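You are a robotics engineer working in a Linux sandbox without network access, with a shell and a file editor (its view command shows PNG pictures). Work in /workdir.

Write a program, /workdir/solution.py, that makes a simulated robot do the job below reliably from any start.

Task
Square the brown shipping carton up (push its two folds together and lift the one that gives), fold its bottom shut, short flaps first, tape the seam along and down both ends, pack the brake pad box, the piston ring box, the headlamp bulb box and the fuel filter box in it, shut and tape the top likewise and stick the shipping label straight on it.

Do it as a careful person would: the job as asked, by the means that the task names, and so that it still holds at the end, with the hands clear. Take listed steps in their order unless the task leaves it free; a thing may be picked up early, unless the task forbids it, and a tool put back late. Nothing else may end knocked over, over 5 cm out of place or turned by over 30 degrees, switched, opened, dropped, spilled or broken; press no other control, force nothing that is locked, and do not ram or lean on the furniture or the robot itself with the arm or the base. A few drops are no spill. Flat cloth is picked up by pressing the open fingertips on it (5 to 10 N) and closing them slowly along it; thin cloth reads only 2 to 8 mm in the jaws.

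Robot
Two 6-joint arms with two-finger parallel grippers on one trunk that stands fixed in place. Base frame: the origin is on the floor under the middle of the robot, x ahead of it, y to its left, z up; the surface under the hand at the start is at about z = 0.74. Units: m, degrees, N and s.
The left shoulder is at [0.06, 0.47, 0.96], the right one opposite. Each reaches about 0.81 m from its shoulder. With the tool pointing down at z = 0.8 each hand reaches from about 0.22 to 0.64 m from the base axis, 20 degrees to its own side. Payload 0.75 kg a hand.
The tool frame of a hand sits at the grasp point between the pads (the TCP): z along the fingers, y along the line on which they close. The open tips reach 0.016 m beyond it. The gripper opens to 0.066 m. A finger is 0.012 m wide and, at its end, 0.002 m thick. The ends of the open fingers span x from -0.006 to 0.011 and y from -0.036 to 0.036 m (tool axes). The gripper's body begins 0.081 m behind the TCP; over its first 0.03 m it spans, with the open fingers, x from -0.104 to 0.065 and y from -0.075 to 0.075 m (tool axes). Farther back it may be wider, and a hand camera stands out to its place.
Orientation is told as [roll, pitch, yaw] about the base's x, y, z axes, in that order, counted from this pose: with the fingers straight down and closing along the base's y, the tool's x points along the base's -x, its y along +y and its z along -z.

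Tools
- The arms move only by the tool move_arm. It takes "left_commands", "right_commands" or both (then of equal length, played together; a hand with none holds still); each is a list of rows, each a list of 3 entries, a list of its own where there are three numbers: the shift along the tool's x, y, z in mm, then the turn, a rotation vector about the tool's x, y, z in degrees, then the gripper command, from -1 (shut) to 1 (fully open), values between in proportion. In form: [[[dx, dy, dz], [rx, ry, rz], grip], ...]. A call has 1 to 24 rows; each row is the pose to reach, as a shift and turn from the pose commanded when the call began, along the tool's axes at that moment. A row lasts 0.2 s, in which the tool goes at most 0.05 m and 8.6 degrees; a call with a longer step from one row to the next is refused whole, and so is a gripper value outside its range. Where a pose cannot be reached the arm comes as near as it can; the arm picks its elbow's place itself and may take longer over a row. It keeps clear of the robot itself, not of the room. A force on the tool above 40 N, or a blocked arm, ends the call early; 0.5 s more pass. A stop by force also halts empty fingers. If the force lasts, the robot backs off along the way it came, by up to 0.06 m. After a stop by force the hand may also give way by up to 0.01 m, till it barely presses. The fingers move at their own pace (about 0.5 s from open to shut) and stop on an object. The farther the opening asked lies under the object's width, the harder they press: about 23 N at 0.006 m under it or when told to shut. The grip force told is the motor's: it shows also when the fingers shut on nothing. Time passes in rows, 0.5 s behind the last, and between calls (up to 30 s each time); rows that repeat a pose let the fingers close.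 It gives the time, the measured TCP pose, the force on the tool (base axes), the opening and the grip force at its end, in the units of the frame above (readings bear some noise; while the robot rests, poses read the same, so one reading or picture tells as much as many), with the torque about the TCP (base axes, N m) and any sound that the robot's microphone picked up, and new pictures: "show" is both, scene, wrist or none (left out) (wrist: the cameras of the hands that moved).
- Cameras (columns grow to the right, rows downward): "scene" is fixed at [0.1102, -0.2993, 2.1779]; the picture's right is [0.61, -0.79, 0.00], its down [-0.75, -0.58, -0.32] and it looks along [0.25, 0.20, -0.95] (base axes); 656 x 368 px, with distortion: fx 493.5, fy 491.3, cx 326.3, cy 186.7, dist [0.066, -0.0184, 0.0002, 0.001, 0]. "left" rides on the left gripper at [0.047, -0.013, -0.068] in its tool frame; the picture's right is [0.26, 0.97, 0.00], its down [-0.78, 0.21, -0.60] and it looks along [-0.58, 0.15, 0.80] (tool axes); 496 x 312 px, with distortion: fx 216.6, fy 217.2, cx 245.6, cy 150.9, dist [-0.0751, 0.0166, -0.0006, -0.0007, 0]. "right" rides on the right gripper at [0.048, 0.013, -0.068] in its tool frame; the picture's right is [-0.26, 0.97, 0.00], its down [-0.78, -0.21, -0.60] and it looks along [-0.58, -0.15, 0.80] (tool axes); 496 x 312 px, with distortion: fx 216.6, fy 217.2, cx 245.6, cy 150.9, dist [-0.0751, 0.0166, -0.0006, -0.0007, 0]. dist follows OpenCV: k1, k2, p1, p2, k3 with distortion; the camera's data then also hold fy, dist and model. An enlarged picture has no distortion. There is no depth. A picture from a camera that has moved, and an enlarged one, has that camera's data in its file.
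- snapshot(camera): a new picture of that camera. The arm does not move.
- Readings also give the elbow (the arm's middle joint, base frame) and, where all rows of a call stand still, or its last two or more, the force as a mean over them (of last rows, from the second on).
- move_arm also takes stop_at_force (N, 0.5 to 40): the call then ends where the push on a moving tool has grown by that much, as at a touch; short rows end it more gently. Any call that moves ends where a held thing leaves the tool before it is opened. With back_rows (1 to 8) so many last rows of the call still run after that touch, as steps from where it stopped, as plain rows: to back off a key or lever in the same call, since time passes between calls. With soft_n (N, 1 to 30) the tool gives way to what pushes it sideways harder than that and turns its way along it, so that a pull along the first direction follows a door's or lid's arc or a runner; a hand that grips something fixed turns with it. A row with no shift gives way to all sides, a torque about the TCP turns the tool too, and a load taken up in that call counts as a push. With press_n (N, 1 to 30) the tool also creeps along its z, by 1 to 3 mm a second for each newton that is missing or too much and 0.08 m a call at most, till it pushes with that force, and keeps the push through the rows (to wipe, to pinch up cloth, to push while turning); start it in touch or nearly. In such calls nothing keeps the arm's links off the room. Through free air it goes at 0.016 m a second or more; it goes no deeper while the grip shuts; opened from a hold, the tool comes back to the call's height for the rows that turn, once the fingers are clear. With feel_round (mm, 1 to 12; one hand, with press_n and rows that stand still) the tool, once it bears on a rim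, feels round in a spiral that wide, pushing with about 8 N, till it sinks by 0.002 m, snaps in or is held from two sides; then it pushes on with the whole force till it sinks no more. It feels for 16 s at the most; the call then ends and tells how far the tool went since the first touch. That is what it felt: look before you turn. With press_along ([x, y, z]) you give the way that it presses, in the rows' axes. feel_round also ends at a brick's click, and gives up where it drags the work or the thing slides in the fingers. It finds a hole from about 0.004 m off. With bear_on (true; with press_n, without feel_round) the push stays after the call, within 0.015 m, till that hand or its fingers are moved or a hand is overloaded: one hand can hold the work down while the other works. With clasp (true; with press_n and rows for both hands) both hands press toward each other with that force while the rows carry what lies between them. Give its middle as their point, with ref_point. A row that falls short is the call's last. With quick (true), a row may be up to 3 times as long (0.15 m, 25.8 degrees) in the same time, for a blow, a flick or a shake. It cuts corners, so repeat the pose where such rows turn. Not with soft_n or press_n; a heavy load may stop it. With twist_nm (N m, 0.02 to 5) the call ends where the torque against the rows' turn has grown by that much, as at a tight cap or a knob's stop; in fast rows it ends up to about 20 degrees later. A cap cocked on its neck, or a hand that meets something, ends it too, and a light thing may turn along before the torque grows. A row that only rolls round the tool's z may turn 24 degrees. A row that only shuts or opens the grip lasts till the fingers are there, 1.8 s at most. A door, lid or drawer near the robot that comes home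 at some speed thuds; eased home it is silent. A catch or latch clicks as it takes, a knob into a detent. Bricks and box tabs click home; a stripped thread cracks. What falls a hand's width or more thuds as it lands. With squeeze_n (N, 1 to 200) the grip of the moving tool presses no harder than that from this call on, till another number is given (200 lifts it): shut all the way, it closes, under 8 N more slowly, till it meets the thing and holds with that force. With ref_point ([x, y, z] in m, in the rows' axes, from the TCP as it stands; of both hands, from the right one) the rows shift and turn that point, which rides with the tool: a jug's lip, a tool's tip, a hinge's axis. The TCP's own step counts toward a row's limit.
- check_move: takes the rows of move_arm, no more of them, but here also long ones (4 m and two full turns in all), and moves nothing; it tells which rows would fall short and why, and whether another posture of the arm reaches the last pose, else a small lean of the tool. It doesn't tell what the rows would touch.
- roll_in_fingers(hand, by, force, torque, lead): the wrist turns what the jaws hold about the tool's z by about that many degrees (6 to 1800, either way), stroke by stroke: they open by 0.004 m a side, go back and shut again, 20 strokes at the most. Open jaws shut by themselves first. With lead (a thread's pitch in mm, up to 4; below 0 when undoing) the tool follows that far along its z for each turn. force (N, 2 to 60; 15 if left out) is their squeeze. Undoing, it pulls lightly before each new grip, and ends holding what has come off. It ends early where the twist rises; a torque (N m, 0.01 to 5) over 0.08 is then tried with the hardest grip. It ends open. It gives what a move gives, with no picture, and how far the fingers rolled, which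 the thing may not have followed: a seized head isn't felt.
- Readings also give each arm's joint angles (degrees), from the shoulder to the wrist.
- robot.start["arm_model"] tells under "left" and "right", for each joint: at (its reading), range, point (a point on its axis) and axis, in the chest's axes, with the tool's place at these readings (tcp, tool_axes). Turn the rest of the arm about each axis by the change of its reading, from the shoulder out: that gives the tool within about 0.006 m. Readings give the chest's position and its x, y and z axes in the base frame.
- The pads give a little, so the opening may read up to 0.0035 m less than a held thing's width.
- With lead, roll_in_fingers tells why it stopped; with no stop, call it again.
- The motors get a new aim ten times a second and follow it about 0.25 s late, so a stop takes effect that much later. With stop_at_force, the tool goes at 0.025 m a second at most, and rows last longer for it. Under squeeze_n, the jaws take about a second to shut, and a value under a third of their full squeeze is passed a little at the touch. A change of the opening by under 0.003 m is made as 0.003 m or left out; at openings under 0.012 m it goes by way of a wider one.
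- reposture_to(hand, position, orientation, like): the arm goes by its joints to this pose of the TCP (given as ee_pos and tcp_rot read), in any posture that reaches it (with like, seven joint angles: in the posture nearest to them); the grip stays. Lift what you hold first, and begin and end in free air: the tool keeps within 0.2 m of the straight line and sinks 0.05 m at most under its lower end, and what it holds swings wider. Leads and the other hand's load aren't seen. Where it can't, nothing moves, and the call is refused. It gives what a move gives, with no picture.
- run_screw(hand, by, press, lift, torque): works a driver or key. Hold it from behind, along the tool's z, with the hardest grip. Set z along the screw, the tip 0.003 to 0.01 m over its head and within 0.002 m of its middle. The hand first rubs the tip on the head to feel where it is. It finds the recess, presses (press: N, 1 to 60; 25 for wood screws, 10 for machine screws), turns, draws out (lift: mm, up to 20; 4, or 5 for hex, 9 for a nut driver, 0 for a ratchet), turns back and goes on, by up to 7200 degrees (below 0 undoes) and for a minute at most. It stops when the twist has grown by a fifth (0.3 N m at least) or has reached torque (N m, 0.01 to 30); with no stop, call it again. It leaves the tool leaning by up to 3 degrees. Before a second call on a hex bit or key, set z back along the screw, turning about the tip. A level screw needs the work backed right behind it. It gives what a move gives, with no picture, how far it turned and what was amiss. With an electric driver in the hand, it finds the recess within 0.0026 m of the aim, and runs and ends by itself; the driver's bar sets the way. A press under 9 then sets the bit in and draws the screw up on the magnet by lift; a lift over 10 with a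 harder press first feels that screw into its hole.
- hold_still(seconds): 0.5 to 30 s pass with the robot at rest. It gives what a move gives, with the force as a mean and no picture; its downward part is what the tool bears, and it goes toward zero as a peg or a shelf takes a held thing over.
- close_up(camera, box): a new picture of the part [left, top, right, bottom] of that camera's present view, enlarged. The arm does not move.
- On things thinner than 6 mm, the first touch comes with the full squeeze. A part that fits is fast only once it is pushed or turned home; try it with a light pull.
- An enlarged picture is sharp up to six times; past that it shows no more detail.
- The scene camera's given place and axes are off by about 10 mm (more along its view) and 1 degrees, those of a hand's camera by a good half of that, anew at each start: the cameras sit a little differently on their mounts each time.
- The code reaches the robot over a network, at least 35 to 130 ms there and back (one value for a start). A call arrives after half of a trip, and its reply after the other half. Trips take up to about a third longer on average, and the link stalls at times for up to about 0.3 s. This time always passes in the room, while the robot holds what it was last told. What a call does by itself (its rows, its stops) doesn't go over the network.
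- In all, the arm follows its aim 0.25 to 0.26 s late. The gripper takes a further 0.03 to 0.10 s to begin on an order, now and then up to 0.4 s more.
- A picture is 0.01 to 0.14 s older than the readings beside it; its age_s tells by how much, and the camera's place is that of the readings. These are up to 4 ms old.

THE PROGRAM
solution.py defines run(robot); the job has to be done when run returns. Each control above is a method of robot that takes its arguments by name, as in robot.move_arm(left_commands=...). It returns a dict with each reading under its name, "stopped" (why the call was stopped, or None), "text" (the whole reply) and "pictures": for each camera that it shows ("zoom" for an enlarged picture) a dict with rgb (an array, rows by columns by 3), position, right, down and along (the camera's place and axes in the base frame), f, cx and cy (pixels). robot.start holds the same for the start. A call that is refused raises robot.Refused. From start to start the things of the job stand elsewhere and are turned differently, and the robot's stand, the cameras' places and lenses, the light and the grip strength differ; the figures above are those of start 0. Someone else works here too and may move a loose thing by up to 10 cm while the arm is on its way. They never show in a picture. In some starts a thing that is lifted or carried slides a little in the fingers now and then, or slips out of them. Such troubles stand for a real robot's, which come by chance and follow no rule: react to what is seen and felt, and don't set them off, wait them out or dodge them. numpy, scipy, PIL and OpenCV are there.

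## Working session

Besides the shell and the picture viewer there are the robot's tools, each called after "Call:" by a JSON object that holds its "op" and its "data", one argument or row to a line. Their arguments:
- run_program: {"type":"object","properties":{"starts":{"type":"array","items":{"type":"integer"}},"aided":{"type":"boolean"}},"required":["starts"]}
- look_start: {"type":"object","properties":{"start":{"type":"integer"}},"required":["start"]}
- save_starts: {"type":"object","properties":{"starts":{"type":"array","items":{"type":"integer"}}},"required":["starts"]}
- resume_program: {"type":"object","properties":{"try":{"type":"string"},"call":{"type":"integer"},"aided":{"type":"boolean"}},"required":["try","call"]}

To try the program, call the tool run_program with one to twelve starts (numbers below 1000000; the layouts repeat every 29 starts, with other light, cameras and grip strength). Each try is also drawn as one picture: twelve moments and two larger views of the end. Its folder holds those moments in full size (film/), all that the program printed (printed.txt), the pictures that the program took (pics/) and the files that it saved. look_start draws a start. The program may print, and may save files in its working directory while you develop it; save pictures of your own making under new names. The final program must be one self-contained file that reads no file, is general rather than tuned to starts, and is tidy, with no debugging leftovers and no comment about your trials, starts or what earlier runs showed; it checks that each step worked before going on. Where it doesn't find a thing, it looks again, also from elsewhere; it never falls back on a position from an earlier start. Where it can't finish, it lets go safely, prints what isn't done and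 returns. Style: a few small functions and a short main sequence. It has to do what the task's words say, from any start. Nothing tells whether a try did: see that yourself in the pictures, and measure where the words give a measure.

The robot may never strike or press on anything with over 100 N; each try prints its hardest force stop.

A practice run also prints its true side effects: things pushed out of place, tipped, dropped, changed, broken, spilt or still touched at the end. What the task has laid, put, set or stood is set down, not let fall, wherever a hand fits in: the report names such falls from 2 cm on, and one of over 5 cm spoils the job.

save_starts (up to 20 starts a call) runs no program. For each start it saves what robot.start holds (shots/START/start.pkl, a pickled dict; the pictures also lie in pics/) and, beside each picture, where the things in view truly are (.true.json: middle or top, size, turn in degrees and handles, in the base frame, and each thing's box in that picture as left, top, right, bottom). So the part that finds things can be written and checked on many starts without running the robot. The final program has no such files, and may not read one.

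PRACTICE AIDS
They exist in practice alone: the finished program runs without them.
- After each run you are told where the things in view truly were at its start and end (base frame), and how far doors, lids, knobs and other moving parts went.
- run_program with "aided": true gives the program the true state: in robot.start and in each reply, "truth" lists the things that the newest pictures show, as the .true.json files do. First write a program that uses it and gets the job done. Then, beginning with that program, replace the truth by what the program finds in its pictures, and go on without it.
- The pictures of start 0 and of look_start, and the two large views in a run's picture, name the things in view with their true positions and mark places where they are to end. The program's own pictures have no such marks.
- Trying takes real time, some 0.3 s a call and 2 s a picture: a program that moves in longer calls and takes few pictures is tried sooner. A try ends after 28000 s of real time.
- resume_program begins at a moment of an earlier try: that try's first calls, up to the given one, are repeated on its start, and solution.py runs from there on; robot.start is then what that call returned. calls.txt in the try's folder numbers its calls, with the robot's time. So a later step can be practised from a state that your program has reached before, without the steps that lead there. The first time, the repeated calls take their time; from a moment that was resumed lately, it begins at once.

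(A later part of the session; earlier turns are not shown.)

```bash
cd /workdir && cat src/things.py && cat src/dev.py && cat b.py
```

```text
# ---------------------------------------------------------------- the things

NEAR, FAR, RIGHT_FLAP, LEFT_FLAP = range(4)
LONG_FLAPS = {LEFT: LEFT_FLAP, RIGHT: RIGHT_FLAP}
FLAP, FACE, FLOOR = 0.086, 0.053, -0.045
BOARD = TABLE + 0.009
BRAKE, RING, BULB, FILTER = 'brake pad box', 'piston ring box', 'headlamp bulb box', 'fuel filter box'
GOODS = {BRAKE: vec(0.085, 0.052, 0.03), RING: vec(0.075, 0.055, 0.022),
         BULB: vec(0.078, 0.04, 0.04), FILTER: vec(0.088, 0.038, 0.038)}
LABEL = vec(0.114, 0.076)
# The gun's frame lies in its roller, with x from the handle to the roller and z up when it lies on its side.
GUN_HANDLE = vec(-0.234, 0.035, 0)
GUN_GRIP = pose(vec(-0.184, 0.035, -0.018), lean(0, 10, 180))
GUN_HELD = pose(vec(-0.191, 0.042, -0.018), lean(0, 44, 180))  # lifted, it swings until the handle rests on the hand


@dataclass(frozen=True)
class Carton:
    """The carton, with the end that is worked on up or, when it lies, toward the robot."""
    x: float
    y: float
    az: float
    shear: float = 90
    lying: bool = False
    based: bool = False  # whether the other end is shut
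    flaps: tuple = (0, 0, 0, 0)

    @property
    def level(self):
        """The frame in its middle with x along the seam and z up."""
        height = 0.004 + 0.085 * np.sin(np.radians(self.shear)) if self.lying else FACE if self.based else 0.137
        return pose(vec(self.x, self.y, TABLE + height), turn(Z, self.az))

    @property
    def frame(self):
        """The frame in its middle with x along the seam and z toward the end that is worked on."""
        return self.level @ pose(0 * Z, turn(X, -90 * self.lying))

    @property
    def half_length(self):
        return 0.124 + 0.085 * abs(np.cos(np.radians(self.shear)))

    def point(self, along, across, up):
        return at(self.level, (along, across, up))

    def hinge(self, flap):
        """The frame in the middle of a flap's hinge, with x out of the carton and y along the hinge."""
        side = 1 if flap in (FAR, LEFT_FLAP) else -1
        if flap in (NEAR, FAR):
            middle, out = vec(0.12 * side, 0, 0.047), self.shear - 90 * side
        else:
            middle, out = 0.085 * side * heading(self.shear) + 0.051 * Z, 90 * side
        return self.frame @ pose(middle + 0.002 * heading(out), turn(Z, out))

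    def on_flap(self, flap, angle, radius, off=0.0):
        """A point this far from a flap's hinge and `off` its outer face, were it folded by this angle."""
        return at(self.hinge(flap), turn(Y, -angle) @ vec(off, 0, radius))

    def bounds(self):
        skew, spread = np.radians(self.shear), FLAP * np.sin(np.radians(max(0, -min(self.flaps))))
        top = FACE + (0 if min(self.flaps) > 85 else FLAP)
        bottom = FACE + (0 if self.based else FLAP)
        return (backed(self.frame, (bottom - top) / 2),
                vec(self.half_length, 0.004 + 0.085 * np.sin(skew) + spread, (top + bottom) / 2))


# ================================================================ development shim (not in the final program)
import pickle, base64, builtins, traceback, time
from PIL import Image
np.set_printoptions(precision=3, suppress=True, linewidth=220)
TRUTH, FRESH, DEV = {}, {}, dict(n=0, step='', shots=0)
def log(*a):
    with open('log.txt', 'a') as f: builtins.print(*a, file=f)
print = log

class Spy:
    """Wraps the robot: counts calls, keeps the truth, saves pictures."""
    def __init__(s, robot): s.robot, s.start, s.Refused = robot, robot.start, robot.Refused; s.note(robot.start)
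    def note(s, r):
        if 'left_ee_pos' in r: DEV['last'] = {k: v for k, v in r.items() if k != 'pictures'}
        if r.get('truth') and r.get('pictures'):
            FRESH.clear(); FRESH.update({t['name'].replace('brown shipping carton ', ''): t for t in r['truth']}); TRUTH.update(FRESH)
        return r
    def __getattr__(s, name):
        def f(**k):
            DEV['n'] += 1
            try: r = s.note(getattr(s.robot, name)(**k))
            except s.Refused as e: log('   REFUSED', DEV['n'], name, str(e)[:300]); raise
            extra = [l for l in r.get('text', '').split('\n') if not l.startswith(('left_', 'right_', 'chest', 'time_s', 'stops so', 'left joints allow', 'right joints allow')) and l.strip()]
            if extra and name not in ('snapshot', 'close_up') and not all(l.startswith('heard') for l in extra): log('   NOTE', DEV['n'], ' | '.join(extra)[:300])
            return r
        return f

def native():
    """Carton from the truth: frame (x to left wall, y to back wall, z to top), shear, flap angles."""
    s = TRUTH['left wall']['now']
    for k in ('back wall', 'right wall', 'left wall'):
        if k in FRESH: s = 180 - FRESH[k]['now'] if k == 'back wall' else FRESH[k]['now']
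    e = vec(-np.cos(np.radians(s)), np.sin(np.radians(s)), 0); o = vec(e[1], -e[0], 0)
    mid = {'left': .12 * X + .002 * o, 'right': -.12 * X - .002 * o, 'back': .085 * e + .002 * Y, 'front': -.085 * e - .002 * Y}
    A, B = [], []
    for src in (FRESH, TRUTH):
        for w, p in mid.items():
            if w + ' wall' in src: A.append(p); B.append(src[w + ' wall']['centre'])
            for end, sg in (('top', 1), ('bottom', -1)):
                if f'{w} {end} flap' in src: A.append(p + sg * Z * (.047 if w in ('left', 'right') else .051)); B.append(src[f'{w} {end} flap']['pivot'])
        if len(A) >= 4: break
    A, B = np.array(A), np.array(B)
    R = Rotation.align_vectors(B - B.mean(0), A - A.mean(0))[0].as_matrix()
    return pose(B.mean(0) - R @ A.mean(0), R), s

def true_carton(based):
    N, s = native(); end = 'top' if based else 'bottom'
    lying = abs(N[2, 2]) < .7
    up = N[:3, 2] * (1 if based else -1)
    if not lying and up[2] < 0: end = 'bottom' if based else 'top'; up = -up
    sx = 1 if N[:3, 0] @ heading(60) > 0 else -1
    x = N[:3, 0] * sx; sy = 1 if np.cross(up, x) @ N[:3, 1] > 0 else -1
    names = ('right', 'left')[::sx] + ('front', 'back')[::sy]
    fl = tuple(TRUTH.get(f'{w} {end} flap', {}).get('now', 0) for w in names)
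    DEV['tilt'] = round(np.degrees(np.arcsin(abs(N[2, 2])) if lying else np.arccos(min(1, abs(N[2, 2])))), 1); DEV['z'] = N[2, 3].round(3)
    return Carton(N[0, 3], N[1, 3], azimuth(x), s if sx * sy < 0 else 180 - s, lying, based and end == 'top', fl)

def true_gun(y=Y):
    if 'red tape gun' not in TRUTH:
        t = TRUTH['shipping label']; L = pose(vec(*t['centre'][:2], .778), turn(Z, t['yaw'] + 90)); return L @ pose(vec(-.155, -.164, 0) - GUN_HANDLE)
    t = TRUTH['red tape gun']; h = np.array(t['handles'][0]); d = unit(np.array(t['centre']) - h)
    z = unit(np.cross(d, y)); R = np.column_stack([d, np.cross(z, d), z]) @ turn(Z, -10.25)
    return pose(h - R @ GUN_HANDLE, R)

def show(c): return f'({c.x:.3f},{c.y:.3f}) az {c.az:.0f} sh {c.shear:.0f}{" lying" * bool(c.lying)}{" based" * bool(c.based)}' + (f' tilt {DEV.get("tilt")} z {DEV.get("z")}' if DEV.get('tilt', 0) > .5 else '') + (f' fl {np.round(c.flaps).astype(int)}' if max(abs(f - 90) for f in c.flaps) > 1.5 else '')

def inside(c):
    out = []
    for k in GOODS:
        if k in TRUTH and c.based:
            p = at(inv(c.frame), TRUTH[k]['centre'])
            if abs(p[0]) < .15 and abs(p[1]) < .12: out.append(f'{k.split()[-2]}{"" if k in FRESH else "?"} {(p * 1000).round().astype(int)} y{wrapped(TRUTH[k]["yaw"] - c.az, 180):.0f}' + (f' t{TRUTH[k]["tilt"]}' if TRUTH[k]['tilt'] else ''))
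    return ' '.join(out)

def changed(t):
    t = t.replace('?', '').replace('-0', '0'); same = t == DEV.get('inside'); DEV['inside'] = t; return '' if same else t

class TruthSight:
    def __init__(s, robot): s.robot = robot; s.view = robot.snapshot(camera='scene')['pictures']['scene']
    def hidden(s, points, centres, radii):
        eye = s.view['position']; d = points - eye; L = norm(d, axis=1); d /= L[:, None]
        t = np.clip(d @ (centres - eye).T, 0, L[:, None])
        return (norm(eye + d[:, None] * t[..., None] - centres, axis=-1) < radii + .02).any(1)
    def shot(s, tag, centre=None, size=.3):
        p = s.robot.snapshot(camera='scene')['pictures']['scene']; fresh = dict(FRESH); out = dict(scene=p)
        if centre is not None and SAVE:
            d = centre - p['position']; u = vec(d @ p['right'], d @ p['down']) / (d @ p['along']) * p['f'] + (p['cx'], p['cy']); r = size / norm(d) * p['f']
            H, W = p['rgb'].shape[:2]
            out['zoom'] = s.robot.close_up(camera='scene', box=[int(max(0, u[0] - r)), int(max(0, u[1] - r * .75)), int(min(W, u[0] + r)), int(min(H, u[1] + r * .75))])['pictures']['zoom']
            FRESH.update(fresh)
        if SAVE:
            name = f'{DEV["n"]:04d}_{DEV["step"]}_{tag}'; Image.fromarray(out.get('zoom', p)['rgb']).save(name + '.png')
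            pickle.dump(dict(out, truth=dict(TRUTH), fresh=dict(FRESH), last=DEV['last'], guess=DEV.get('guess')), open(name + '.pkl', 'wb'))
    def carton(s, guess, *others):
        DEV['guess'] = [dict(g.__dict__) for g in (guess, *others)]
        s.shot('carton', guess.level[:3, 3]); c = true_carton(guess.based or any(o.based for o in others)); log(DEV['n'], 'look', show(c), inside(c)); return c
    def flat_carton(s): s.shot('flat'); return true_carton(False)
    def gun(s): s.shot('gun'); return true_gun()
    def held_gun(s, guess): DEV['guess'] = guess; s.shot('held', at(guess, (-.08, .03, 0)), .2); return true_gun(guess[:3, 1])
    def goods(s):
        s.shot('goods'); return {k: pose(TRUTH[k]['centre'], turn(Z, TRUTH[k]['yaw'])) for k in GOODS}
    def box(s, k):
        DEV['guess'] = k; s.shot('box', vec(*TRUTH[k]['centre']), .15); return pose(TRUTH[k]['centre'], turn(Z, TRUTH[k]['yaw']))
    def label(s):
        t = TRUTH['shipping label']; return pose(t['centre'], turn(Z, t['yaw'] + 90))
if 'Sight' not in globals() or USE_TRUTH: Sight = TruthSight

def see(job, tag, size=.2, up=.06):
    if "DRY" in globals(): return
    global SAVE; was, SAVE = SAVE, True; TruthSight.shot(job.sight, tag, job.carton.level[:3, 3] + up * Z, size); SAVE = was

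def probe(arms, tag=''):
    job = DEV['job']
    if 'DRY' in globals(): return
    arms.robot.snapshot(camera='scene'); c = true_carton(job.carton.based); S = inv(c.level); r = arms.reading
    hands = [f'{h[0].upper()} {(at(S, arms.pose(h)[:3, 3]) * 1000).round().astype(int)} F{(S[:3, :3] @ r[h + "_ft_force"]).round().astype(int)} g{arms.opening(h) * 1000:.0f}' for h in SIDE]
    now = show(c); same = now == DEV.get('shown'); DEV['shown'] = now
    hands = [t for h, t in zip(SIDE, hands) if DEV.get(h) is None or norm(DEV[h] - arms.pose(h)[:3, 3]) > .002]; DEV.update({h: arms.pose(h)[:3, 3] for h in SIDE})
    if DEV['step'] == 'tape_seam': hands = []
    log(' ', DEV['n'], tag, *hands, '' if same else now, changed(inside(c)) if DEV['step'] == 'pack' else '', *([DEV['extra'](arms, c)] if DEV.get('extra') else []))

def gun_extra(arms, c):
    if arms.opening(LEFT) > .05 or arms.opening(LEFT) < .01 or 'red tape gun' not in FRESH: return ''
    G = inv(c.frame) @ true_gun(-arms.pose(LEFT)[:3, 1]); x = G[:3, 0]; H = inv(true_gun(-arms.pose(LEFT)[:3, 1])) @ arms.pose(LEFT)
    h = ' '.join(l[7:] for l in arms.reading['text'].splitlines() if l.startswith('heard'))
    E = at(inv(c.frame) @ arms.pose(LEFT), arms.tool[LEFT])
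    return f'GUN {(G[:3, 3] * 1000).round().astype(int)} est {(E * 1000).round().astype(int)} lean {np.degrees(np.arctan2(-x[0], -x[2])):.0f} side {np.degrees(np.arcsin(-x[1])):.0f} piv {np.degrees(np.arctan2(H[0, 2], -H[2, 2])):.0f} tw {np.degrees(np.arcsin(H[1, 2])):.0f} F{(c.frame[:3, :3].T @ arms.reading["left_ft_force"]).round().astype(int)} d{(following(LEFT, arms.aim[LEFT], arms.joints(LEFT)) - arms.joints(LEFT)).round().astype(int)} {h}'
def label_extra(arms, c):
    l = FRESH.get('shipping label')
    return l and f"LABEL {(at(inv(c.frame), l['centre']) * 1000).round().astype(int)} yaw {wrapped(l['yaw'] + 90 - c.az, 180):.0f} tilt {l['tilt']}"
DEV['extra'] = lambda arms, c: (label_extra if 'label' in DEV['step'] else gun_extra)(arms, c)

_play = Arms.play
def play(s, rows, **o):
    if DEV['step'] not in VERBOSE or 'DRY' in globals(): return _play(s, rows, **o)
    n = len(next(iter(rows.values())))
    for k in range(0, n, CHUNK):
        try: _play(s, {h: f[k:k + CHUNK] for h, f in rows.items()}, **o)
        finally:
            if not DEV.get('quiet'): probe(s)
Arms.play = play
_reach = Arms.reach
def reach(s, *a, **k):
    DEV['quiet'] = True
    try: _reach(s, *a, **k)
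    finally: DEV['quiet'] = False
    if DEV['step'] in VERBOSE: probe(s, 'reached')
Arms.reach = reach
_swing = Arms.swing
def swing(s, *a, **k):
    DEV['quiet'] = True
    try: _swing(s, *a, **k)
    finally: DEV['quiet'] = False
Arms.swing = swing

def run(robot):
    robot = Spy(robot); job = DEV['job'] = Job(robot); first = 0
    if 'STATE' in globals():
        st = pickle.loads(base64.b64decode(STATE)); first = st['k']; DEV['n'] += st['n']
        job.__dict__.update(st['job']); job.arms.__dict__.update(st['arms']); TRUTH.update({**st['truth'], **TRUTH})
        if job.carton: job.carton = Carton(**job.carton)
        if 'sight' in st and not USE_TRUTH: job.sight.__dict__.update(st['sight'])
    for k, step in list(enumerate(STEPS + (None,)))[first:]:
        j = {a: b for a, b in job.__dict__.items() if a not in ('arms', 'sight')}
        if job.carton: j['carton'] = dict(job.carton.__dict__)
        with open('state.pkl', 'ab') as f: pickle.dump(dict(k=k, n=DEV['n'], job=j, truth=dict(TRUTH), q={h: job.arms.joints(h) for h in SIDE}, arms={a: b for a, b in job.arms.__dict__.items() if a not in ('robot', 'reading')}, sight={a: b for a, b in job.sight.__dict__.items() if a not in ('robot', 'arms', 'view')}), f)
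        if step is None or k > LAST: break
        DEV['step'] = step.__name__; log(f'== {k} {step.__name__} call {DEV["n"]} t={job.arms.reading["time_s"]}')
        try: step(job)
        except Exception: log(traceback.format_exc()[-400:]); break
    log('== end call', DEV['n'], 't', job.arms.reading['time_s'])
#!/usr/bin/env python3
"""Builds solution.py for development: b.py [-r RUN[:START] STEP] [-l LAST] [-v step,step] [-c CHUNK] [-s] [-p] [-x extra.py]"""
import argparse, glob, pickle, base64, os
a = argparse.ArgumentParser(); a.add_argument('-r', nargs=2); a.add_argument('-l', type=int, default=99); a.add_argument('-v', default='none'); a.add_argument('-c', type=int, default=24)
a.add_argument('-s', action='store_true'); a.add_argument('-p', action='store_true'); a.add_argument('-x'); a.add_argument('-o', default='solution.py'); a = a.parse_args()
R = lambda f: open('/workdir/src/' + f).read() if os.path.exists('/workdir/src/' + f) else ''
head = f'\nVERBOSE, CHUNK, LAST, SAVE, USE_TRUTH = {a.v.split(",")!r}, {a.c}, {a.l}, {a.s}, {not a.p}\n'
if a.r:
    n, _, st = a.r[0].partition(":"); d = glob.glob(f"/workdir/runs/{int(n):03d}_" + (f"start{st}" if st else "*"))[0]; f = open(d + '/state.pkl', 'rb'); got = None
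    while True:
        try: s = pickle.load(f)
        except EOFError: break
        if s['k'] == int(a.r[1]): got = s
    head += 'STATE = ' + repr(base64.b64encode(pickle.dumps(got))) + '\n'; print('resume', os.path.basename(d), 'call', got['n'])
open('/workdir/' + a.o, 'w').write(R('core.py') + R('things.py') + R('see.py') + R('job.py') + head + R('dev.py') + (open(a.x).read() if a.x else ''))
```

```bash
cd /workdir && sed -n 1,330p src/job.py
```

```text
# ---------------------------------------------------------------- the job

class Job:
    """The robot and what is known of its things."""

    def __init__(self, robot):
        self.arms, self.sight = Arms(robot), Sight(robot)
        self.carton = self.place = self.gun_home = self.held = self.label = self.goods = self.board = None
        self.arms.obstacles = {'table and boards': (pose(vec(0, 0, TABLE)), vec(2, 2, 0.07)),
                               'stand': (pose(vec(-0.1, 0, TABLE)), vec(0.27, 0.6, 0.1)),
                               'back of the table': (pose(vec(0.9, 0, TABLE)), vec(0.2, 1, 0.25))}

    def clear_view(self, frame, half, hands=SIDE):
        """Swings arms aside until they hide nothing of this box from the scene camera."""
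        points = at(frame, half * np.array(list(product((-1, 0, 1), repeat=3))))
        for hand in hands:
            now = self.arms.joints(hand)
            choices = [raised(now, up) - vec(out, 0, 0, 0, 0, 0) for out in range(0, int(now[0]) + 80, 12) for up in (0, 15, 35)]
            choices = [now] + [joints for joints in choices if self.arms.clearance(hand, [joints]) > 0.04]
            self.arms.swing(hand, min(choices, key=lambda joints: self.sight.hidden(points, *arm_balls(hand, joints)).sum()))

    def expect(self, **changes):
        self.carton = replace(self.carton, **changes)
        self.arms.obstacles['carton'] = self.carton.bounds()

    def look(self, *others, hands=SIDE):
        """Measures the carton anew; it stands as expected or in one of these other ways."""
        frame, half = self.carton.bounds()
        self.clear_view(frame, half + 0.01, hands)
        self.carton = self.sight.carton(self.carton, *others)
        self.expect()
        return self.carton

    def until(self, done, action, what, tries=3):
        """Repeats an action until its check passes."""
        for _ in range(tries):
            if done():
                return
            try:
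                action()
            except Trouble as trouble:
                print(f'Trying again to {what}: {trouble}')
                self.arms.withdraw()
        if not done():
            raise Trouble(f'could not {what}')


def work_place(gun, distance):
    """A place on the table beside the tape board that both arms reach, side on to the left shoulder."""
    handle = at(gun, GUN_HANDLE)
    places = [vec(x, y, 0.96) for x in np.arange(max(0.345, handle[0] - 0.022), 0.5, 0.005)
              for y in handle[1] - np.arange(0.23, 0.4, 0.005)]
    best = min(places, key=lambda place: 3 * abs(norm(place - SHOULDER[LEFT]) - distance) + abs(place[0] - 0.38)
               + 5 * max(norm(place - SHOULDER[RIGHT]) - 0.635, 0))
    return dict(x=best[0], y=best[1], az=azimuth(best - SHOULDER[LEFT]) + 99)


def board_under(goods):
    """The frame and half size of the board that the spares stand on in two rows."""
    places = np.array([frame[:3, 3] for frame in goods.values()])
    length = unit((places[2:].mean(0) - places[:2].mean(0)) * (1, 1, 0))
    return pose(places.mean(0) + 0.01 * length, turn(Z, azimuth(length))), vec(0.17, 0.105, 0.05)


def survey(job):
    job.clear_view(pose(vec(0.47, -0.02, TABLE)), vec(0.15, 0.55, 0.02))
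    job.carton, job.gun_home, job.label = job.sight.flat_carton(), job.sight.gun(), job.sight.label()
    job.goods = job.sight.goods()
    job.place, job.board = work_place(job.gun_home, 0.52), board_under(job.goods)
    job.expect()


def to_gun(job, point):
    return GUN_HANDLE[1] - at(inv(job.gun_home), point)[1]


class Squeeze:
    """Where the hands go as the lying carton opens, with its left fold drawn away from the tape gun."""

    def __init__(self, job):
        self.arms, self.carton = job.arms, job.carton
        self.along = heading(self.carton.az)
        self.pitch = turn(self.along, -12)  # hands in line with the forearms give way less
        self.first = vec(self.carton.x, self.carton.y, TABLE) + self.along * self.carton.half_length
        self.first_room = to_gun(job, self.first)

    def room(self, shear):
        gained = 0.2 * (np.cos(np.radians(max(self.carton.shear, 32))) - np.cos(np.radians(shear)))
        return np.clip(self.first_room + gained, self.first_room, max(self.first_room, 0.22))

    def wall(self, shear):
        return Z * np.sin(np.radians(shear)) - self.along * np.cos(np.radians(shear))

    def left_fold(self, shear):
        return self.first - self.along * (self.room(shear) - self.first_room)

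    def push(self, shear):
        """The force on the right fold: toward the left fold at first, then down the wall so that nothing slides."""
        squeeze = np.interp(shear, (20, 34, 45, 60, 72, 84), (18, 14.5, 11, 8, 6, 0))
        bearing = np.interp(shear, (70, 84, 105, 135), (0, 14, 12, 5))
        return (squeeze * unit(0.24 * self.along - 0.17 * self.wall(shear))
                + min(bearing, 4) * self.wall(shear + 90) - bearing * self.wall(shear))

    def left(self, shear, share=1.0):
        """The left fingertips as a stop: leaning on the table, their front edge is level with the crease."""
        tilt = np.interp(self.room(shear), (0.115, 0.145, 0.17, 0.21), (12, 20, 20, 36))
        risen = np.interp(shear, (20, 40), (0, 1))
        frame = pose(self.left_fold(shear) + 0.003 * self.along + 0.005 * risen * Z, self.pitch @ lean(self.carton.az + 180, tilt))
        return self.arms.pushing(LEFT, frame, -share * self.push(min(shear, 70)) * (1, 1, 0) - 7 * (share > 0) * (1 - risen) * Z)

    def right(self, shear, share=1.0):
        """The flank of the right fingers on the other fold, rolling over it as it rises."""
        fold = self.left_fold(shear) - 0.244 * self.along + 0.17 * self.wall(shear) + 0.008 * Z
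        frame = pose(fold, self.pitch @ lean(self.carton.az, np.interp(shear, (30, 80), (14, -35)), 90))
        return self.arms.pushing(RIGHT, frame @ pose((0, -0.005, 0.013)), share * self.push(shear))

    def both(self, shear, share=1.0):
        return {LEFT: self.left(shear, share), RIGHT: self.right(shear, share)}

    def parted(self, shear, gap):
        return {hand: shifted(frame, gap * SIDE[hand] * self.along) for hand, frame in self.both(shear, 0).items()}


def drag(job, shift):
    """Slides the flat carton lengthwise with the left fingertips."""
    arms, along = job.arms, heading(job.carton.az)
    frame = pose(job.carton.point(0.02, 0, 0.007), lean(job.carton.az + 180, 12))
    arms.grip({LEFT: SHUT}, 1)
    arms.travel(LEFT, shifted(frame, 0.04 * Z))
    arms.touch({LEFT: frame})
    arms.move({LEFT: arms.pushing(LEFT, shifted(frame, shift * along), 4 * np.sign(shift) * along - 7 * Z)}, 0.04)
    arms.move({LEFT: [shifted(frame, shift * along + height * Z) for height in (0.005, 0.05)]})


def best_shift(job):
    """How far the flat carton should slide for a fingertip to fit between each fold and the board beside it."""
    def room(shift):
        left, right = (job.carton.point(shift + side * job.carton.half_length, 0, 0) for side in (1, -1))
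        corners = [job.carton.point(shift - job.carton.half_length, across, 0) for across in (-0.137, 0.137)]
        return min((to_gun(job, left) - 0.095) / 3, box_distance(right, *job.board) - 0.025,
                   box_distance(corners, *job.board).min() + 0.005, 0.017) - 0.1 * abs(shift)

    return max(np.arange(-0.06, 0.06, 0.003), key=room)


def squeeze_open(job, gap, rise):
    """Pushes the two folds together, lifts the right one and takes it well past square, since card springs back."""
    arms, squeeze, start = job.arms, Squeeze(job), job.carton.shear
    along, parted = squeeze.along, squeeze.parted(start, gap)

    def push_to(shears, share=1.0):
        """Gives the distance between the hands afterwards."""
        arms.move(together([squeeze.both(shear, share) for shear in shears]), 0.045, 20)
        span = apart(arms.pose(LEFT), arms.pose(RIGHT))[0]
        if span < norm(0.24 * along - 0.17 * squeeze.wall(shears[-1])) - 0.02:
            raise Trouble('a fingertip slipped off its fold')
        return span

    arms.grip({LEFT: SHUT, RIGHT: SHUT}, 1)
    for hand, frame in parted.items():
        arms.travel(hand, shifted(frame, 0.09 * Z), frame, *(squeeze.both(shear)[hand] for shear in sweep(start, 86)))
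    arms.reach(lifted(parted, 0.02))
    if start < 5:
        heights = arms.touch(parted)
        hand = max(heights, key=heights.get)
        if heights[hand] > TABLE + 0.008:
            arms.shift({LEFT: 0.07 * Z, RIGHT: 0.07 * Z})
            drag(job, -0.012 * SIDE[hand])
            raise Trouble('no room for a finger beside a fold')
        arms.lag[RIGHT] += rise * Z
    else:
        arms.reach({RIGHT: parted[RIGHT]})
        arms.touch({LEFT: parted[LEFT]})
    push_to([start], 0.45)
    if start < 20:
        try:
            flat = push_to([start + 7], 0.55)
            push_to([start + 9])
            if flat - push_to([start + 18, start + 32]) < 0.007:
                raise Trouble('the folds did not give')
        except Trouble:
            arms.move(together([squeeze.both(start + 6, 0.45), lifted(parted, 0.008)]), 0.06)
            raise
        start += 38
    push_to(sweep(min(start, 80), 86, 6))
    away = squeeze.left(86, 0)
    arms.move({LEFT: [shifted(away, 0.03 * along + 0.03 * Z), shifted(away, 0.16 * along + 0.17 * Z)]})
    arms.move({RIGHT: [squeeze.right(shear) for shear in sweep(94, 141)]}, 0.05)
    arms.wait(4.5)
    arms.move({RIGHT: [shifted(squeeze.right(135, 0), height * Z) for height in (0.02, 0.12)]}, 0.05)
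    middle = squeeze.left_fold(90) - 0.124 * along
    job.expect(x=middle[0], y=middle[1], shear=90)


def square_up(job):
    gaps, rises = cycle((0.008, 0.008, 0.012, 0.012)), cycle((0, 0.005, 0.009))
    if abs(best_shift(job)) > 0.008:
        drag(job, best_shift(job))
    job.until(lambda: abs(job.look().shear - 90) < 7, lambda: squeeze_open(job, next(gaps), next(rises)),
              'square the carton up', tries=10)


def turn_up(job):
    """Pinches a short flap of the lying carton and stands it at the work place, that end up."""
    arms, carton = job.arms, job.carton
    goal = replace(carton, lying=False, **job.place)
    sagged = replace(goal, shear=90 if goal.based else 78).hinge(NEAR) @ inv(goal.hinge(NEAR))  # its weight skews an open tube
    goal = sagged @ goal.frame
    pinch = pose(carton.on_flap(NEAR, carton.flaps[NEAR], FLAP - 0.03))
    pinch = inv(carton.frame) @ pose(pinch[:3, 3] + 0.02 * Z, lean(carton.az - 90, 45))
    lifted, above = shifted(carton.frame, 0.06 * Z), shifted(goal, 0.04 * Z)
    way = [shifted(blend(lifted, above, share), 0.045 * np.sin(np.pi * share) * Z) @ pinch for share in np.linspace(0, 1, 9)]
    arms.grip({RIGHT: 0.4}, 1)
    arms.travel(RIGHT, backed(carton.frame @ pinch, 0.08), *way)
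    arms.reach({RIGHT: backed(carton.frame @ pinch, 0.055)})
    arms.reach({RIGHT: carton.frame @ pinch}, 0.08)
    arms.grip({RIGHT: SHUT})
    arms.move({RIGHT: way}, 0.2, 42)
    arms.move({RIGHT: shifted(goal @ pinch, 0.003 * Z)}, 0.04)
    arms.grip({RIGHT: 0.2})
    arms.move({RIGHT: backed(arms.goal(RIGHT), 0.08)})
    job.expect(lying=False, **job.place)


def stand_up(job):
    before = job.carton
    job.until(lambda: not job.look(before).lying, lambda: turn_up(job), 'stand the carton up')


def together(steps):
    return {hand: [step[hand] for step in steps] for hand in SIDE}


def lifted(frames, height):
    return {hand: shifted(frame, height * Z) for hand, frame in frames.items()}


def come_down(arms, steps, grip, lift=0.07):
    """Lowers both hands to the first of these pairs of poses, in postures that suit them all."""
    arms.grip({LEFT: grip, RIGHT: grip}, 1)
    for hand, path in together(steps).items():
        arms.travel(hand, shifted(path[0], lift * Z), *path)
    arms.reach(lifted(steps[0], lift / 2 + 0.01))
    arms.reach(steps[0], tolerance=0.004)


def pinching_long_flaps(carton, angle):
    return {hand: carton.hinge(flap) @ pose(0 * Z, turn(Y, -angle)) @ pose((FLAP - 0.026) * Z, lean(-90 * SIDE[hand], -22 * SIDE[hand]))
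            for hand, flap in LONG_FLAPS.items()}


def carry_and_spread(job):
    """Pinches both long flaps, takes the carton to the work place, trues it and bends the flaps out of the way."""
    arms, carton = job.arms, job.carton
    goal = replace(carton, shear=90, **job.place)
    past = replace(goal, shear=90 + np.clip(0.8 * (90 - carton.shear), -15, 15))
    angle = min(np.mean(carton.flaps[2:]), -6)
    found = {hand: pinching_long_flaps(carton, min(carton.flaps[flap], -6))[hand] for hand, flap in LONG_FLAPS.items()}
    steps = [found, lifted(found, 0.02), lifted(pinching_long_flaps(past, angle), 0.02)]
    steps += [pinching_long_flaps(past, bent) for bent in sweep(angle, -48)]
    come_down(arms, steps, 0.4)
    arms.grip({LEFT: SHUT, RIGHT: SHUT})
    arms.move(together(steps[1:]), 0.08)
    arms.wait(4)
    arms.move(together([pinching_long_flaps(goal, bent) for bent in sweep(-48, -28)]), 0.08)
    arms.grip({LEFT: 0.2, RIGHT: 0.2})
    arms.move({hand: backed(arms.goal(hand), 0.07) for hand in SIDE})
    job.expect(shear=90, flaps=(*carton.flaps[:2], -28, -28), **job.place)


def in_place(job):
    carton, place = job.look(), job.place
    return (np.hypot(carton.x - place['x'], carton.y - place['y']) < 0.02 and abs(carton.az - place['az']) < 6
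            and abs(carton.shear - 90) < 8 and max(carton.flaps[2:]) < -18)


def spread(job):
    job.until(lambda: in_place(job), lambda: carry_and_spread(job), 'put the carton in place with its long flaps spread')


def bend_in(job):
    """Straddles both short flaps and pushes them in at once, far enough for them to spring back to level."""
    arms, carton = job.arms, job.carton
    start = min(carton.flaps[:2])

    def width(angle):
        return np.interp(angle, (60, 95), (0.042, 0.024))

    def hands(angle):
        state = replace(carton, shear=np.interp(angle, (5, 60), (carton.shear, 90)))
        radius, tilt = np.interp(angle, (70, 110), (0.064, 0.061)), np.interp(angle, (20, 60, 110, 150), (18, 26, 22, 6))
        return {hand: pose(state.on_flap(flap, angle, radius, 0.002) + 0.008 * heading(state.az + 90),
                           lean(azimuth(-state.hinge(flap)[:3, 0]), tilt, -90 * side)) @ pose(-side * width(angle) / 2 * Y)
                for flap, (hand, side) in zip((FAR, NEAR), SIDE.items())}

    angles = sweep(start - 14, 158, 16)
    come_down(arms, [*map(hands, angles)], opened(width(angles[0])))
    for angle in (*angles[1:], angles[-1]):
        arms.grips.update({hand: opened(width(angle)) for hand in SIDE})
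        arms.track(hands(angle))
    arms.wait(3.5)
    arms.relax()
    arms.move(together([*map(hands, sweep(150, 95, 20)), lifted(hands(95), 0.12)]), 0.1)
    job.expect(flaps=(90, 90, *carton.flaps[2:]))


def fold_short_flaps(job):
    job.until(lambda: min(job.look().flaps[:2]) > 85, lambda: bend_in(job), 'fold the short flaps')


def press_top(job, along, across, force):
    """Bears on the shut carton with the right fingertips, from its right side."""
    arms, carton = job.arms, job.carton
    frame = pose(carton.point(along, across, FACE + 0.003), lean(carton.az + 58, 42))
    arms.reach({RIGHT: shifted(frame, 0.016 * Z)}, 0.06, 0.004)
    arms.lag[RIGHT][2] = SAG
    arms.move({RIGHT: arms.pushing(RIGHT, frame, -force * Z)}, 0.04)


def bend_shut(job):
    """Folds both long flaps down with fingertips that stand square enough to grip; the right hand then spans the seam."""
    arms, carton = job.arms, job.carton

    def hands(angle, off=0.003):
        radius, tilt = np.interp(angle, (50, 90), (0.066, 0.056)), np.interp(angle, (0, 60), (66, 42))
        turns = {LEFT: -90, RIGHT: np.interp(angle, (20, 80), (72, 58))}
        return {hand: pose(carton.on_flap(flap, angle, radius, off), lean(carton.az + turns[hand], tilt))
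                for hand, flap in LONG_FLAPS.items()}
```

```bash
cd /workdir && sed -n 330,640p src/job.py; cat lg.sh; cat x9.py; cat x1t.py
```

```text
                for hand, flap in LONG_FLAPS.items()}

    def pushes(angle, force):
        return {hand: carton.on_flap(flap, angle, 0, -force) - carton.on_flap(flap, angle, 0) for hand, flap in LONG_FLAPS.items()}

    start = min(carton.flaps[2:])
    angles = sweep(start, 90, 9)
    come_down(arms, [hands(start, 0.035), *map(hands, angles)], SHUT, 0.08)
    for angle in angles:
        arms.track(hands(angle), pushes(angle, np.interp(angle - start, (0, 30), (1, 4.5))), firm=False)
    last = hands(90)
    arms.track(last, pushes(90, 8))
    arms.wait(2)
    arms.move({RIGHT: shifted(last[RIGHT], 0.016 * Z + 0.03 * heading(carton.az))}, 0.05)
    arms.grip({RIGHT: OPEN})
    press_top(job, 0.072, 0, 14)
    arms.move({LEFT: [shifted(last[LEFT], 0.02 * Z), backed(last[LEFT], 0.12)]})
    job.expect(flaps=(90, 90, 90, 90))


def fold_long_flaps(job):
    job.until(lambda: min(job.look(hands=[LEFT]).flaps[2:]) > 82, lambda: bend_shut(job), 'fold the long flaps')


def gun_at(job, along, up, tilt, across=0.0, side=0.0):
    """The left hand's pose for the gun's roller here on the carton, its handle tilted forward and to the left."""
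    upright = np.column_stack([-Z, -X, Y])
    return job.carton.frame @ pose(vec(along, across, up), turn(Y, tilt) @ upright @ turn(Y, side)) @ job.held


def gun_way(job):
    """From above the gun's place to the carton's left side."""
    grip = job.gun_home @ GUN_GRIP
    return [shifted(grip, 0.13 * Z + 0.04 * job.gun_home[:3, 0]), pose(vec(*grip[:2, 3], 1.04), lean(0, 5, 180)),
            gun_at(job, 0, 0.1, 0, 0.18)]


def take_gun(job):
    """Lifts the handle in a light grip, so that it swings to its stop on the hand, and only then grips hard."""
    arms, grip, job.held = job.arms, job.gun_home @ GUN_GRIP, GUN_HELD
    way = gun_way(job)
    arms.grip({LEFT: OPEN}, 1)
    arms.travel(LEFT, shifted(grip, 0.12 * Z), grip, *way)
    arms.reach({LEFT: shifted(grip, 0.05 * Z)})
    arms.reach({LEFT: grip}, 0.06)
    arms.grip({LEFT: SHUT}, 7, squeeze_n=10)
    arms.move({LEFT: [shifted(grip, 0.07 * Z + 0.012 * job.gun_home[:3, 0]), way[0]]}, 0.08)
    arms.grip({LEFT: SHUT}, 4, squeeze_n=200)
    arms.tool[LEFT] = inv(job.held)[:3, 3]
    arms.move({LEFT: way[1:]}, 0.12)


def hover(job, *place):
    """Brings the roller to a place and sees how the gun sits in the hand there."""
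    arms = job.arms
    arms.reach({LEFT: gun_at(job, *place)}, 0.1, 0.005)
    job.held = inv(job.sight.held_gun(arms.pose(LEFT) @ inv(job.held))) @ arms.pose(LEFT)
    arms.tool[LEFT] = inv(job.held)[:3, 3]


def put_gun_back(job):
    arms, grip = job.arms, job.gun_home @ GUN_GRIP
    arms.move({LEFT: gun_way(job)[::-1]}, 0.12)
    arms.tool[LEFT] = 0 * Z
    arms.reach({LEFT: shifted(grip, 0.004 * Z)}, 0.06)
    arms.grip({LEFT: 0.4})
    arms.move({LEFT: shifted(grip, 0.15 * Z)})


def take_hold(job, frame, way, forces):
    """Presses the roller on the card, harder and then to either side, until the tape is heard to take."""
    arms = job.arms
    for aside in np.outer((0, 0.016, -0.016), job.carton.frame[:3, 1]):
        arms.relax([LEFT])
        arms.reach({LEFT: shifted(frame, aside - 0.024 * way)}, 0.08, 0.004)
        for force in forces:
            arms.heard = ''
            arms.track({LEFT: shifted(frame, aside)}, {LEFT: force * way})
            if 'rip' in arms.heard:
                return aside, force
        arms.move({LEFT: shifted(frame, aside - 0.024 * way)}, 0.08)
    raise Trouble('the tape did not take')


def roll_off(job, frames, way, forces, least=0):
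    """Lays tape along these poses until the roller runs off the edge of the face that it presses on."""
    arms, way = job.arms, job.carton.frame[:3, :3] @ way
    aside, force = take_hold(job, frames[0], way, forces)
    depths = []
    for frame in frames:
        arms.track({LEFT: shifted(frame, aside)}, {LEFT: max(force + 1.5, least) * way})
        depths.append(-arms.error(LEFT, frame) @ way)
        if depths[-1] > np.median(depths) + 0.014:
            break
    arms.relax([LEFT])


def tape_top(job, end):
    """From the middle of the seam to one end."""
    hover(job, -0.03, 0.095, 0)
    frames = [gun_at(job, along, FACE + 0.012, np.interp(along, (-0.04, 0.04), (0, 8)), 0, 1)
              for along in np.arange(-0.03, end * 0.18, end * 0.02)]
    roll_off(job, frames, -Z, (5, 8, 10), 10)
    job.arms.move({LEFT: gun_at(job, end * 0.165, 0.05, 4 + 4 * end)}, 0.08)


def tape_wall(job, end):
    """Upward, since the roller may be a finger's width higher or lower than the arm reads."""
    tilt, side, lowest = (58, 5, -0.012) if end > 0 else (-6, 0, 0.005)
    hover(job, end * 0.17, 0.03, tilt, 0, side)
    frames = [gun_at(job, end * 0.136, up, tilt, 0, side) for up in np.arange(lowest, 0.11, 0.015)]
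    roll_off(job, frames, -end * X, (3, 5.5, 7, 8.5))
    job.arms.move({LEFT: gun_at(job, end * 0.11, 0.105, tilt, 0, side)}, 0.06)


def tape_seam(job):
    arms = job.arms
    tape_top(job, -1)
    arms.shift({RIGHT: 0.04 * Z})
    arms.grip({RIGHT: SHUT}, 1)
    arms.shift({RIGHT: -0.07 * heading(job.carton.az + 90) + 0.01 * Z})
    press_top(job, -0.01, -0.062, 15)
    tape_wall(job, -1)
    tape_top(job, 1)
    tape_wall(job, 1)
    arms.move({LEFT: [gun_at(job, 0.1, 0.11, 20, 0.05), gun_at(job, 0.08, 0.11, 10, 0.17)]}, 0.1, 25)
    arms.shift({RIGHT: 0.07 * Z})


def clasping(frame, tilt, gap=0.0):
    """Both hands on the end walls; fingertips hold only when they stand nearly square to the card."""
    aims = {LEFT: turn(X, -50) @ lean(180, tilt - 8, 180), RIGHT: turn(X, -38) @ lean(0, tilt)}
    return {hand: frame @ pose((side * (0.126 + gap), 0.033, 0.005), aims[hand]) for hand, side in SIDE.items()}


def lay_down(job):
    """Clasps the taped carton by its end walls and lays it down with its open end toward the robot."""
    arms, first = job.arms, job.carton.frame
    goal = Carton(0.44, at(job.gun_home, GUN_HANDLE)[1] - 0.32, 90, lying=True, based=True)
    middle, last = replace(goal, x=0.42, lying=False, based=False).frame, goal.level @ pose(0 * Z, turn(X, 90))
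    way = [(first, 74)] * 2 + [(shifted(blend(first, middle, share), 0.02 * Z), 74 + 12 * share) for share in (0, 0.3, 0.6, 1)]
    way += [(shifted(blend(middle, last, share), (0.02 + 0.03 * np.sin(np.pi * share)) * Z), 86) for share in (0.2, 0.4, 0.6, 0.8)]
    way += [(shifted(last, height * Z), 80) for height in (0.015, 0, -0.008)]
    come_down(arms, [clasping(first, 74, 0.025), *(clasping(*step) for step in way)], OPEN, 0.09)
    arms.move(clasping(first, 74), 0.04)
    for frame, tilt in way:
        arms.track(clasping(frame, tilt), {hand: -9 * side * frame[:3, 0] for hand, side in SIDE.items()})
    arms.move(clasping(*way[-1]), 0.05)
    arms.shift({hand: vec(0, 0.02 * side, 0.008) for hand, side in SIDE.items()}, 0.05)
    arms.move(lifted(clasping(last, 60, 0.04), 0.13))
    job.carton = goal
    job.expect()


def tip_over(job):
    before, tumbled = job.carton, Carton(0.46, job.carton.y, 90, based=True)
    job.until(lambda: job.look(before, tumbled).based, lambda: lay_down(job), 'tip the carton over')
    job.place = work_place(job.gun_home, 0.555)


def berth(job, name):
    """Where a box is to stand: three lengthwise in a row and the last across them, clear of the short flaps' swing."""
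    across, up, az = {BRAKE: (-0.04, 0, 0), RING: (0.04, 0, 0), BULB: (0, 0, 0), FILTER: (0, GOODS[BULB][2], 90)}[name]
    return job.carton.frame @ pose(vec(0, across, FLOOR + up + GOODS[name][2] / 2), turn(Z, az))


def placing(job, name):
    """The hand's pose at a box's berth, leant off the flaps and toward the shoulder, and its hold on the box."""
    box = berth(job, name)
    across = at(inv(job.carton.frame), box[:3, 3])[1]
    top = (GOODS[name][2] / 2 - 0.017) * Z
    if name == FILTER:
        hold = pose(top, lean(0, 0))
        return within_reach(RIGHT, box @ pose(0 * Z, turn(Z, 180)) @ hold), hold
    hold = pose(top, lean(0, 15))
    return within_reach(RIGHT, box @ pose(abs(across) / 6 * Z, turn(X, 350 * across)) @ hold), hold


def straddle(arms, grip):
    """Lowers the open right hand over a box; if a fingertip comes down on it, the hand tries a little to each side."""
    for aside in (0, 0.007, -0.007, 0.013, -0.013):
        frame = grip @ pose(aside * Y)
        arms.reach({RIGHT: shifted(frame, 0.03 * Z)}, 0.08)
        arms.reach({RIGHT: frame}, 0.05)
        if arms.error(RIGHT, frame)[2] > -0.007:
            return frame
        arms.shift({RIGHT: 0.012 * Z})
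    raise Trouble('the fingers did not get past the box')


def pick(job, name, hold, destination):
    arms, box = job.arms, job.goods[name]
    grips = [box @ pose(0 * Z, turn(Z, az)) @ hold for az in (0, 180)]
    goal = postures(RIGHT, destination)[0]
    grip = min(grips, key=lambda grip: 20 * apart(grip, within_reach(RIGHT, shifted(grip, 0.05 * Z)))[1]
               + norm(postures(RIGHT, grip)[0] - goal))
    arms.grip({RIGHT: OPEN}, 1)
    arms.travel(RIGHT, shifted(grip, 0.09 * Z), grip)
    grip = straddle(arms, grip)
    arms.grip({RIGHT: SHUT}, 5)
    if abs(arms.opening(RIGHT) - GOODS[name][1]) > 0.007:
        arms.grip({RIGHT: OPEN})
        raise Trouble(f'the fingers missed the {name}')
    arms.move({RIGHT: shifted(grip, 0.1 * Z)})


def put_in(job, name):
    arms, (frame, hold) = job.arms, placing(job, name)
    above = shifted(frame, 0.012 * heading(job.carton.az) + (0.985 - frame[2, 3]) * Z)
    if name == BULB:
        part_boxes(job)
    pick(job, name, hold, above)
    arms.travel(RIGHT, above, frame)
    arms.reach({RIGHT: [blend(above, frame, 0.7), shifted(frame, 0.015 * Z)]}, 0.1)
    arms.move({RIGHT: shifted(frame, -0.003 * Z)}, 0.04)
    arms.grip({RIGHT: opened(GOODS[name][1] + 0.014)})
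    arms.move({RIGHT: [shifted(frame, 0.03 * Z), above]})


def part_boxes(job):
    """Opens the fingers between the two flat boxes, which slides them to the walls."""
    arms, frame = job.arms, job.carton.frame @ pose((FLOOR + 0.008) * Z, lean(0, 15))
    above = shifted(frame, 0.012 * heading(job.carton.az) + 0.2 * Z)
    arms.grip({RIGHT: SHUT}, 1)
    arms.travel(RIGHT, above, frame)
    arms.reach({RIGHT: [blend(above, frame, 0.7), shifted(frame, 0.03 * Z)]}, 0.1)
    arms.reach({RIGHT: frame}, 0.05)
    for width in (0.02, 0.035, 0.048, 0.02):
        arms.grip({RIGHT: opened(width)}, 1)
    arms.move({RIGHT: [shifted(frame, 0.03 * Z), above]})


def packed(job, name):
    """Looks at the carton and for a box, and tells whether the one is in the other."""
    job.clear_view(pose(vec(0.48, -0.27, TABLE + 0.06)), vec(0.2, 0.4, 0.06), [RIGHT])
    job.look()
    job.goods[name] = job.sight.box(name)
    return box_distance(job.goods[name][:3, 3], job.carton.frame, vec(0.11, 0.075, 0.035)) < 0


def pack(job):
    for name in GOODS:
        job.until(lambda: packed(job, name), lambda: put_in(job, name), f'pack the {name}', tries=4)


def label_hand(job, hang):
    """The left hand's pose when the label's free end touches the left flap and the rest stands at this angle."""
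    end = job.carton.point(-LABEL[0] / 2, 0.038, FACE + 0.003)
    toward = heading(job.carton.az) * np.cos(np.radians(hang)) + Z * np.sin(np.radians(hang))
    return pose(end + (LABEL[0] - 0.012) * toward, lean(job.carton.az - 180, 46, -90))


def take_label(job):
    """Pinches the edge that stands out from the feeder, and brings the label over the carton from its far end."""
    arms, along = job.arms, job.label[:3, 0]
    pinch, over = job.label @ pose(vec(0.012 - LABEL[0] / 2, 0, -0.002), lean(0, 68, -90)), shifted(label_hand(job, 40), 0.03 * Z)
    before = shifted(pinch, 0.008 * Z - 0.036 * along)
    way = [shifted(pinch, vec(*rise)) for rise in ((-0.02, 0, 0.04), (-0.04, 0, 0.14))]
    way += [pose(blend(way[-1], over, share)[:3, 3], lean((job.carton.az - 180) * share, 68 - 22 * share, -90)) for share in np.linspace(0.1, 1, 10)]
    arms.grip({LEFT: 0.3}, 1)
    arms.travel(LEFT, shifted(before, 0.08 * Z), before, pinch, *way, label_hand(job, 0))
    arms.reach({LEFT: before})
    arms.reach({LEFT: pinch}, 0.05)
    arms.grip({LEFT: SHUT}, 4)
    arms.move({LEFT: way[:2]}, 0.05)
    arms.move({LEFT: way[2:]})
    arms.reach({LEFT: over})
    see(job, 'over', .15)


def stick_label(job):
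    arms = job.arms
    for hang in (40, 30, 20, 10, 0):
        arms.track({LEFT: label_hand(job, hang)})
    see(job, 'laid', .15)
    arms.grip({RIGHT: SHUT}, 1)
    above = pose(job.carton.point(-0.035, 0.038, FACE + 0.06), lean(job.carton.az + 58, 42))
    arms.travel(RIGHT, above)
    press_top(job, -0.035, 0.038, 8)
    arms.grip({LEFT: -0.7})
    last = label_hand(job, 0)
    arms.move({LEFT: [shifted(last, 0.022 * heading(job.carton.az) + 0.008 * Z),
                      pose(job.carton.point(0.08, 0.08, FACE + 0.08), lean(job.carton.az - 160, 35, -65))]}, 0.04)
    see(job, 'left', .15)
    for along in (0, 0.04):
        arms.shift({RIGHT: 0.015 * Z})
        press_top(job, along, 0.038, 8)
    arms.withdraw()
    job.look()


STEPS = (survey, square_up, stand_up, spread, fold_short_flaps, fold_long_flaps, take_gun, tape_seam, put_gun_back,
         tip_over, stand_up, spread, pack, fold_short_flaps, fold_long_flaps, take_gun, tape_seam, put_gun_back, take_label, stick_label)
#!/bin/bash
# lg.sh [run] : logs of a run, shortened
r=${1:-$(ls runs | tail -1 | cut -c1-3)}
for d in runs/${r}_*; do echo "# $d"; sed -e 's/ tilt 0.0//; s/ fl \[0 0 0 0\]//; s/; the commanded pose is now the measured one//; s/  */ /g; s/\[ /[/g' $d/log.txt | cut -c1-${W:-170} | grep -v '^ *[~^]*$' | head -${N:-70}; done
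def wall_views(job):
    arms, c = job.arms, job.carton
    arms.shift({RIGHT: -0.1 * heading(c.az + 90)})
    c = job.look(); see(job, 'top', .17); arms.grip({LEFT: OPEN, RIGHT: OPEN}, 1)
    f = pose(c.point(.2, .09, .05), lean(c.az - 125, 45)); arms.travel(LEFT, f)
    Image.fromarray(arms.robot.snapshot(camera='left')['pictures']['left']['rgb']).save('far.png')
    f = pose(c.point(-.17, -.06, .09), lean(c.az + 20, 15)); arms.travel(RIGHT, f)
    Image.fromarray(arms.robot.snapshot(camera='right')['pictures']['right']['rgb']).save('near.png')
STEPS = STEPS[:[k for k, s in enumerate(STEPS) if s is put_gun_back and k >= (pickle.loads(base64.b64decode(STATE))['k'] if 'STATE' in globals() else 0)][0] + 1] + (wall_views,)
_until = Job.until
Job.until = lambda s, d, a, w, tries=3: _until(s, d, a, w, 1)
```

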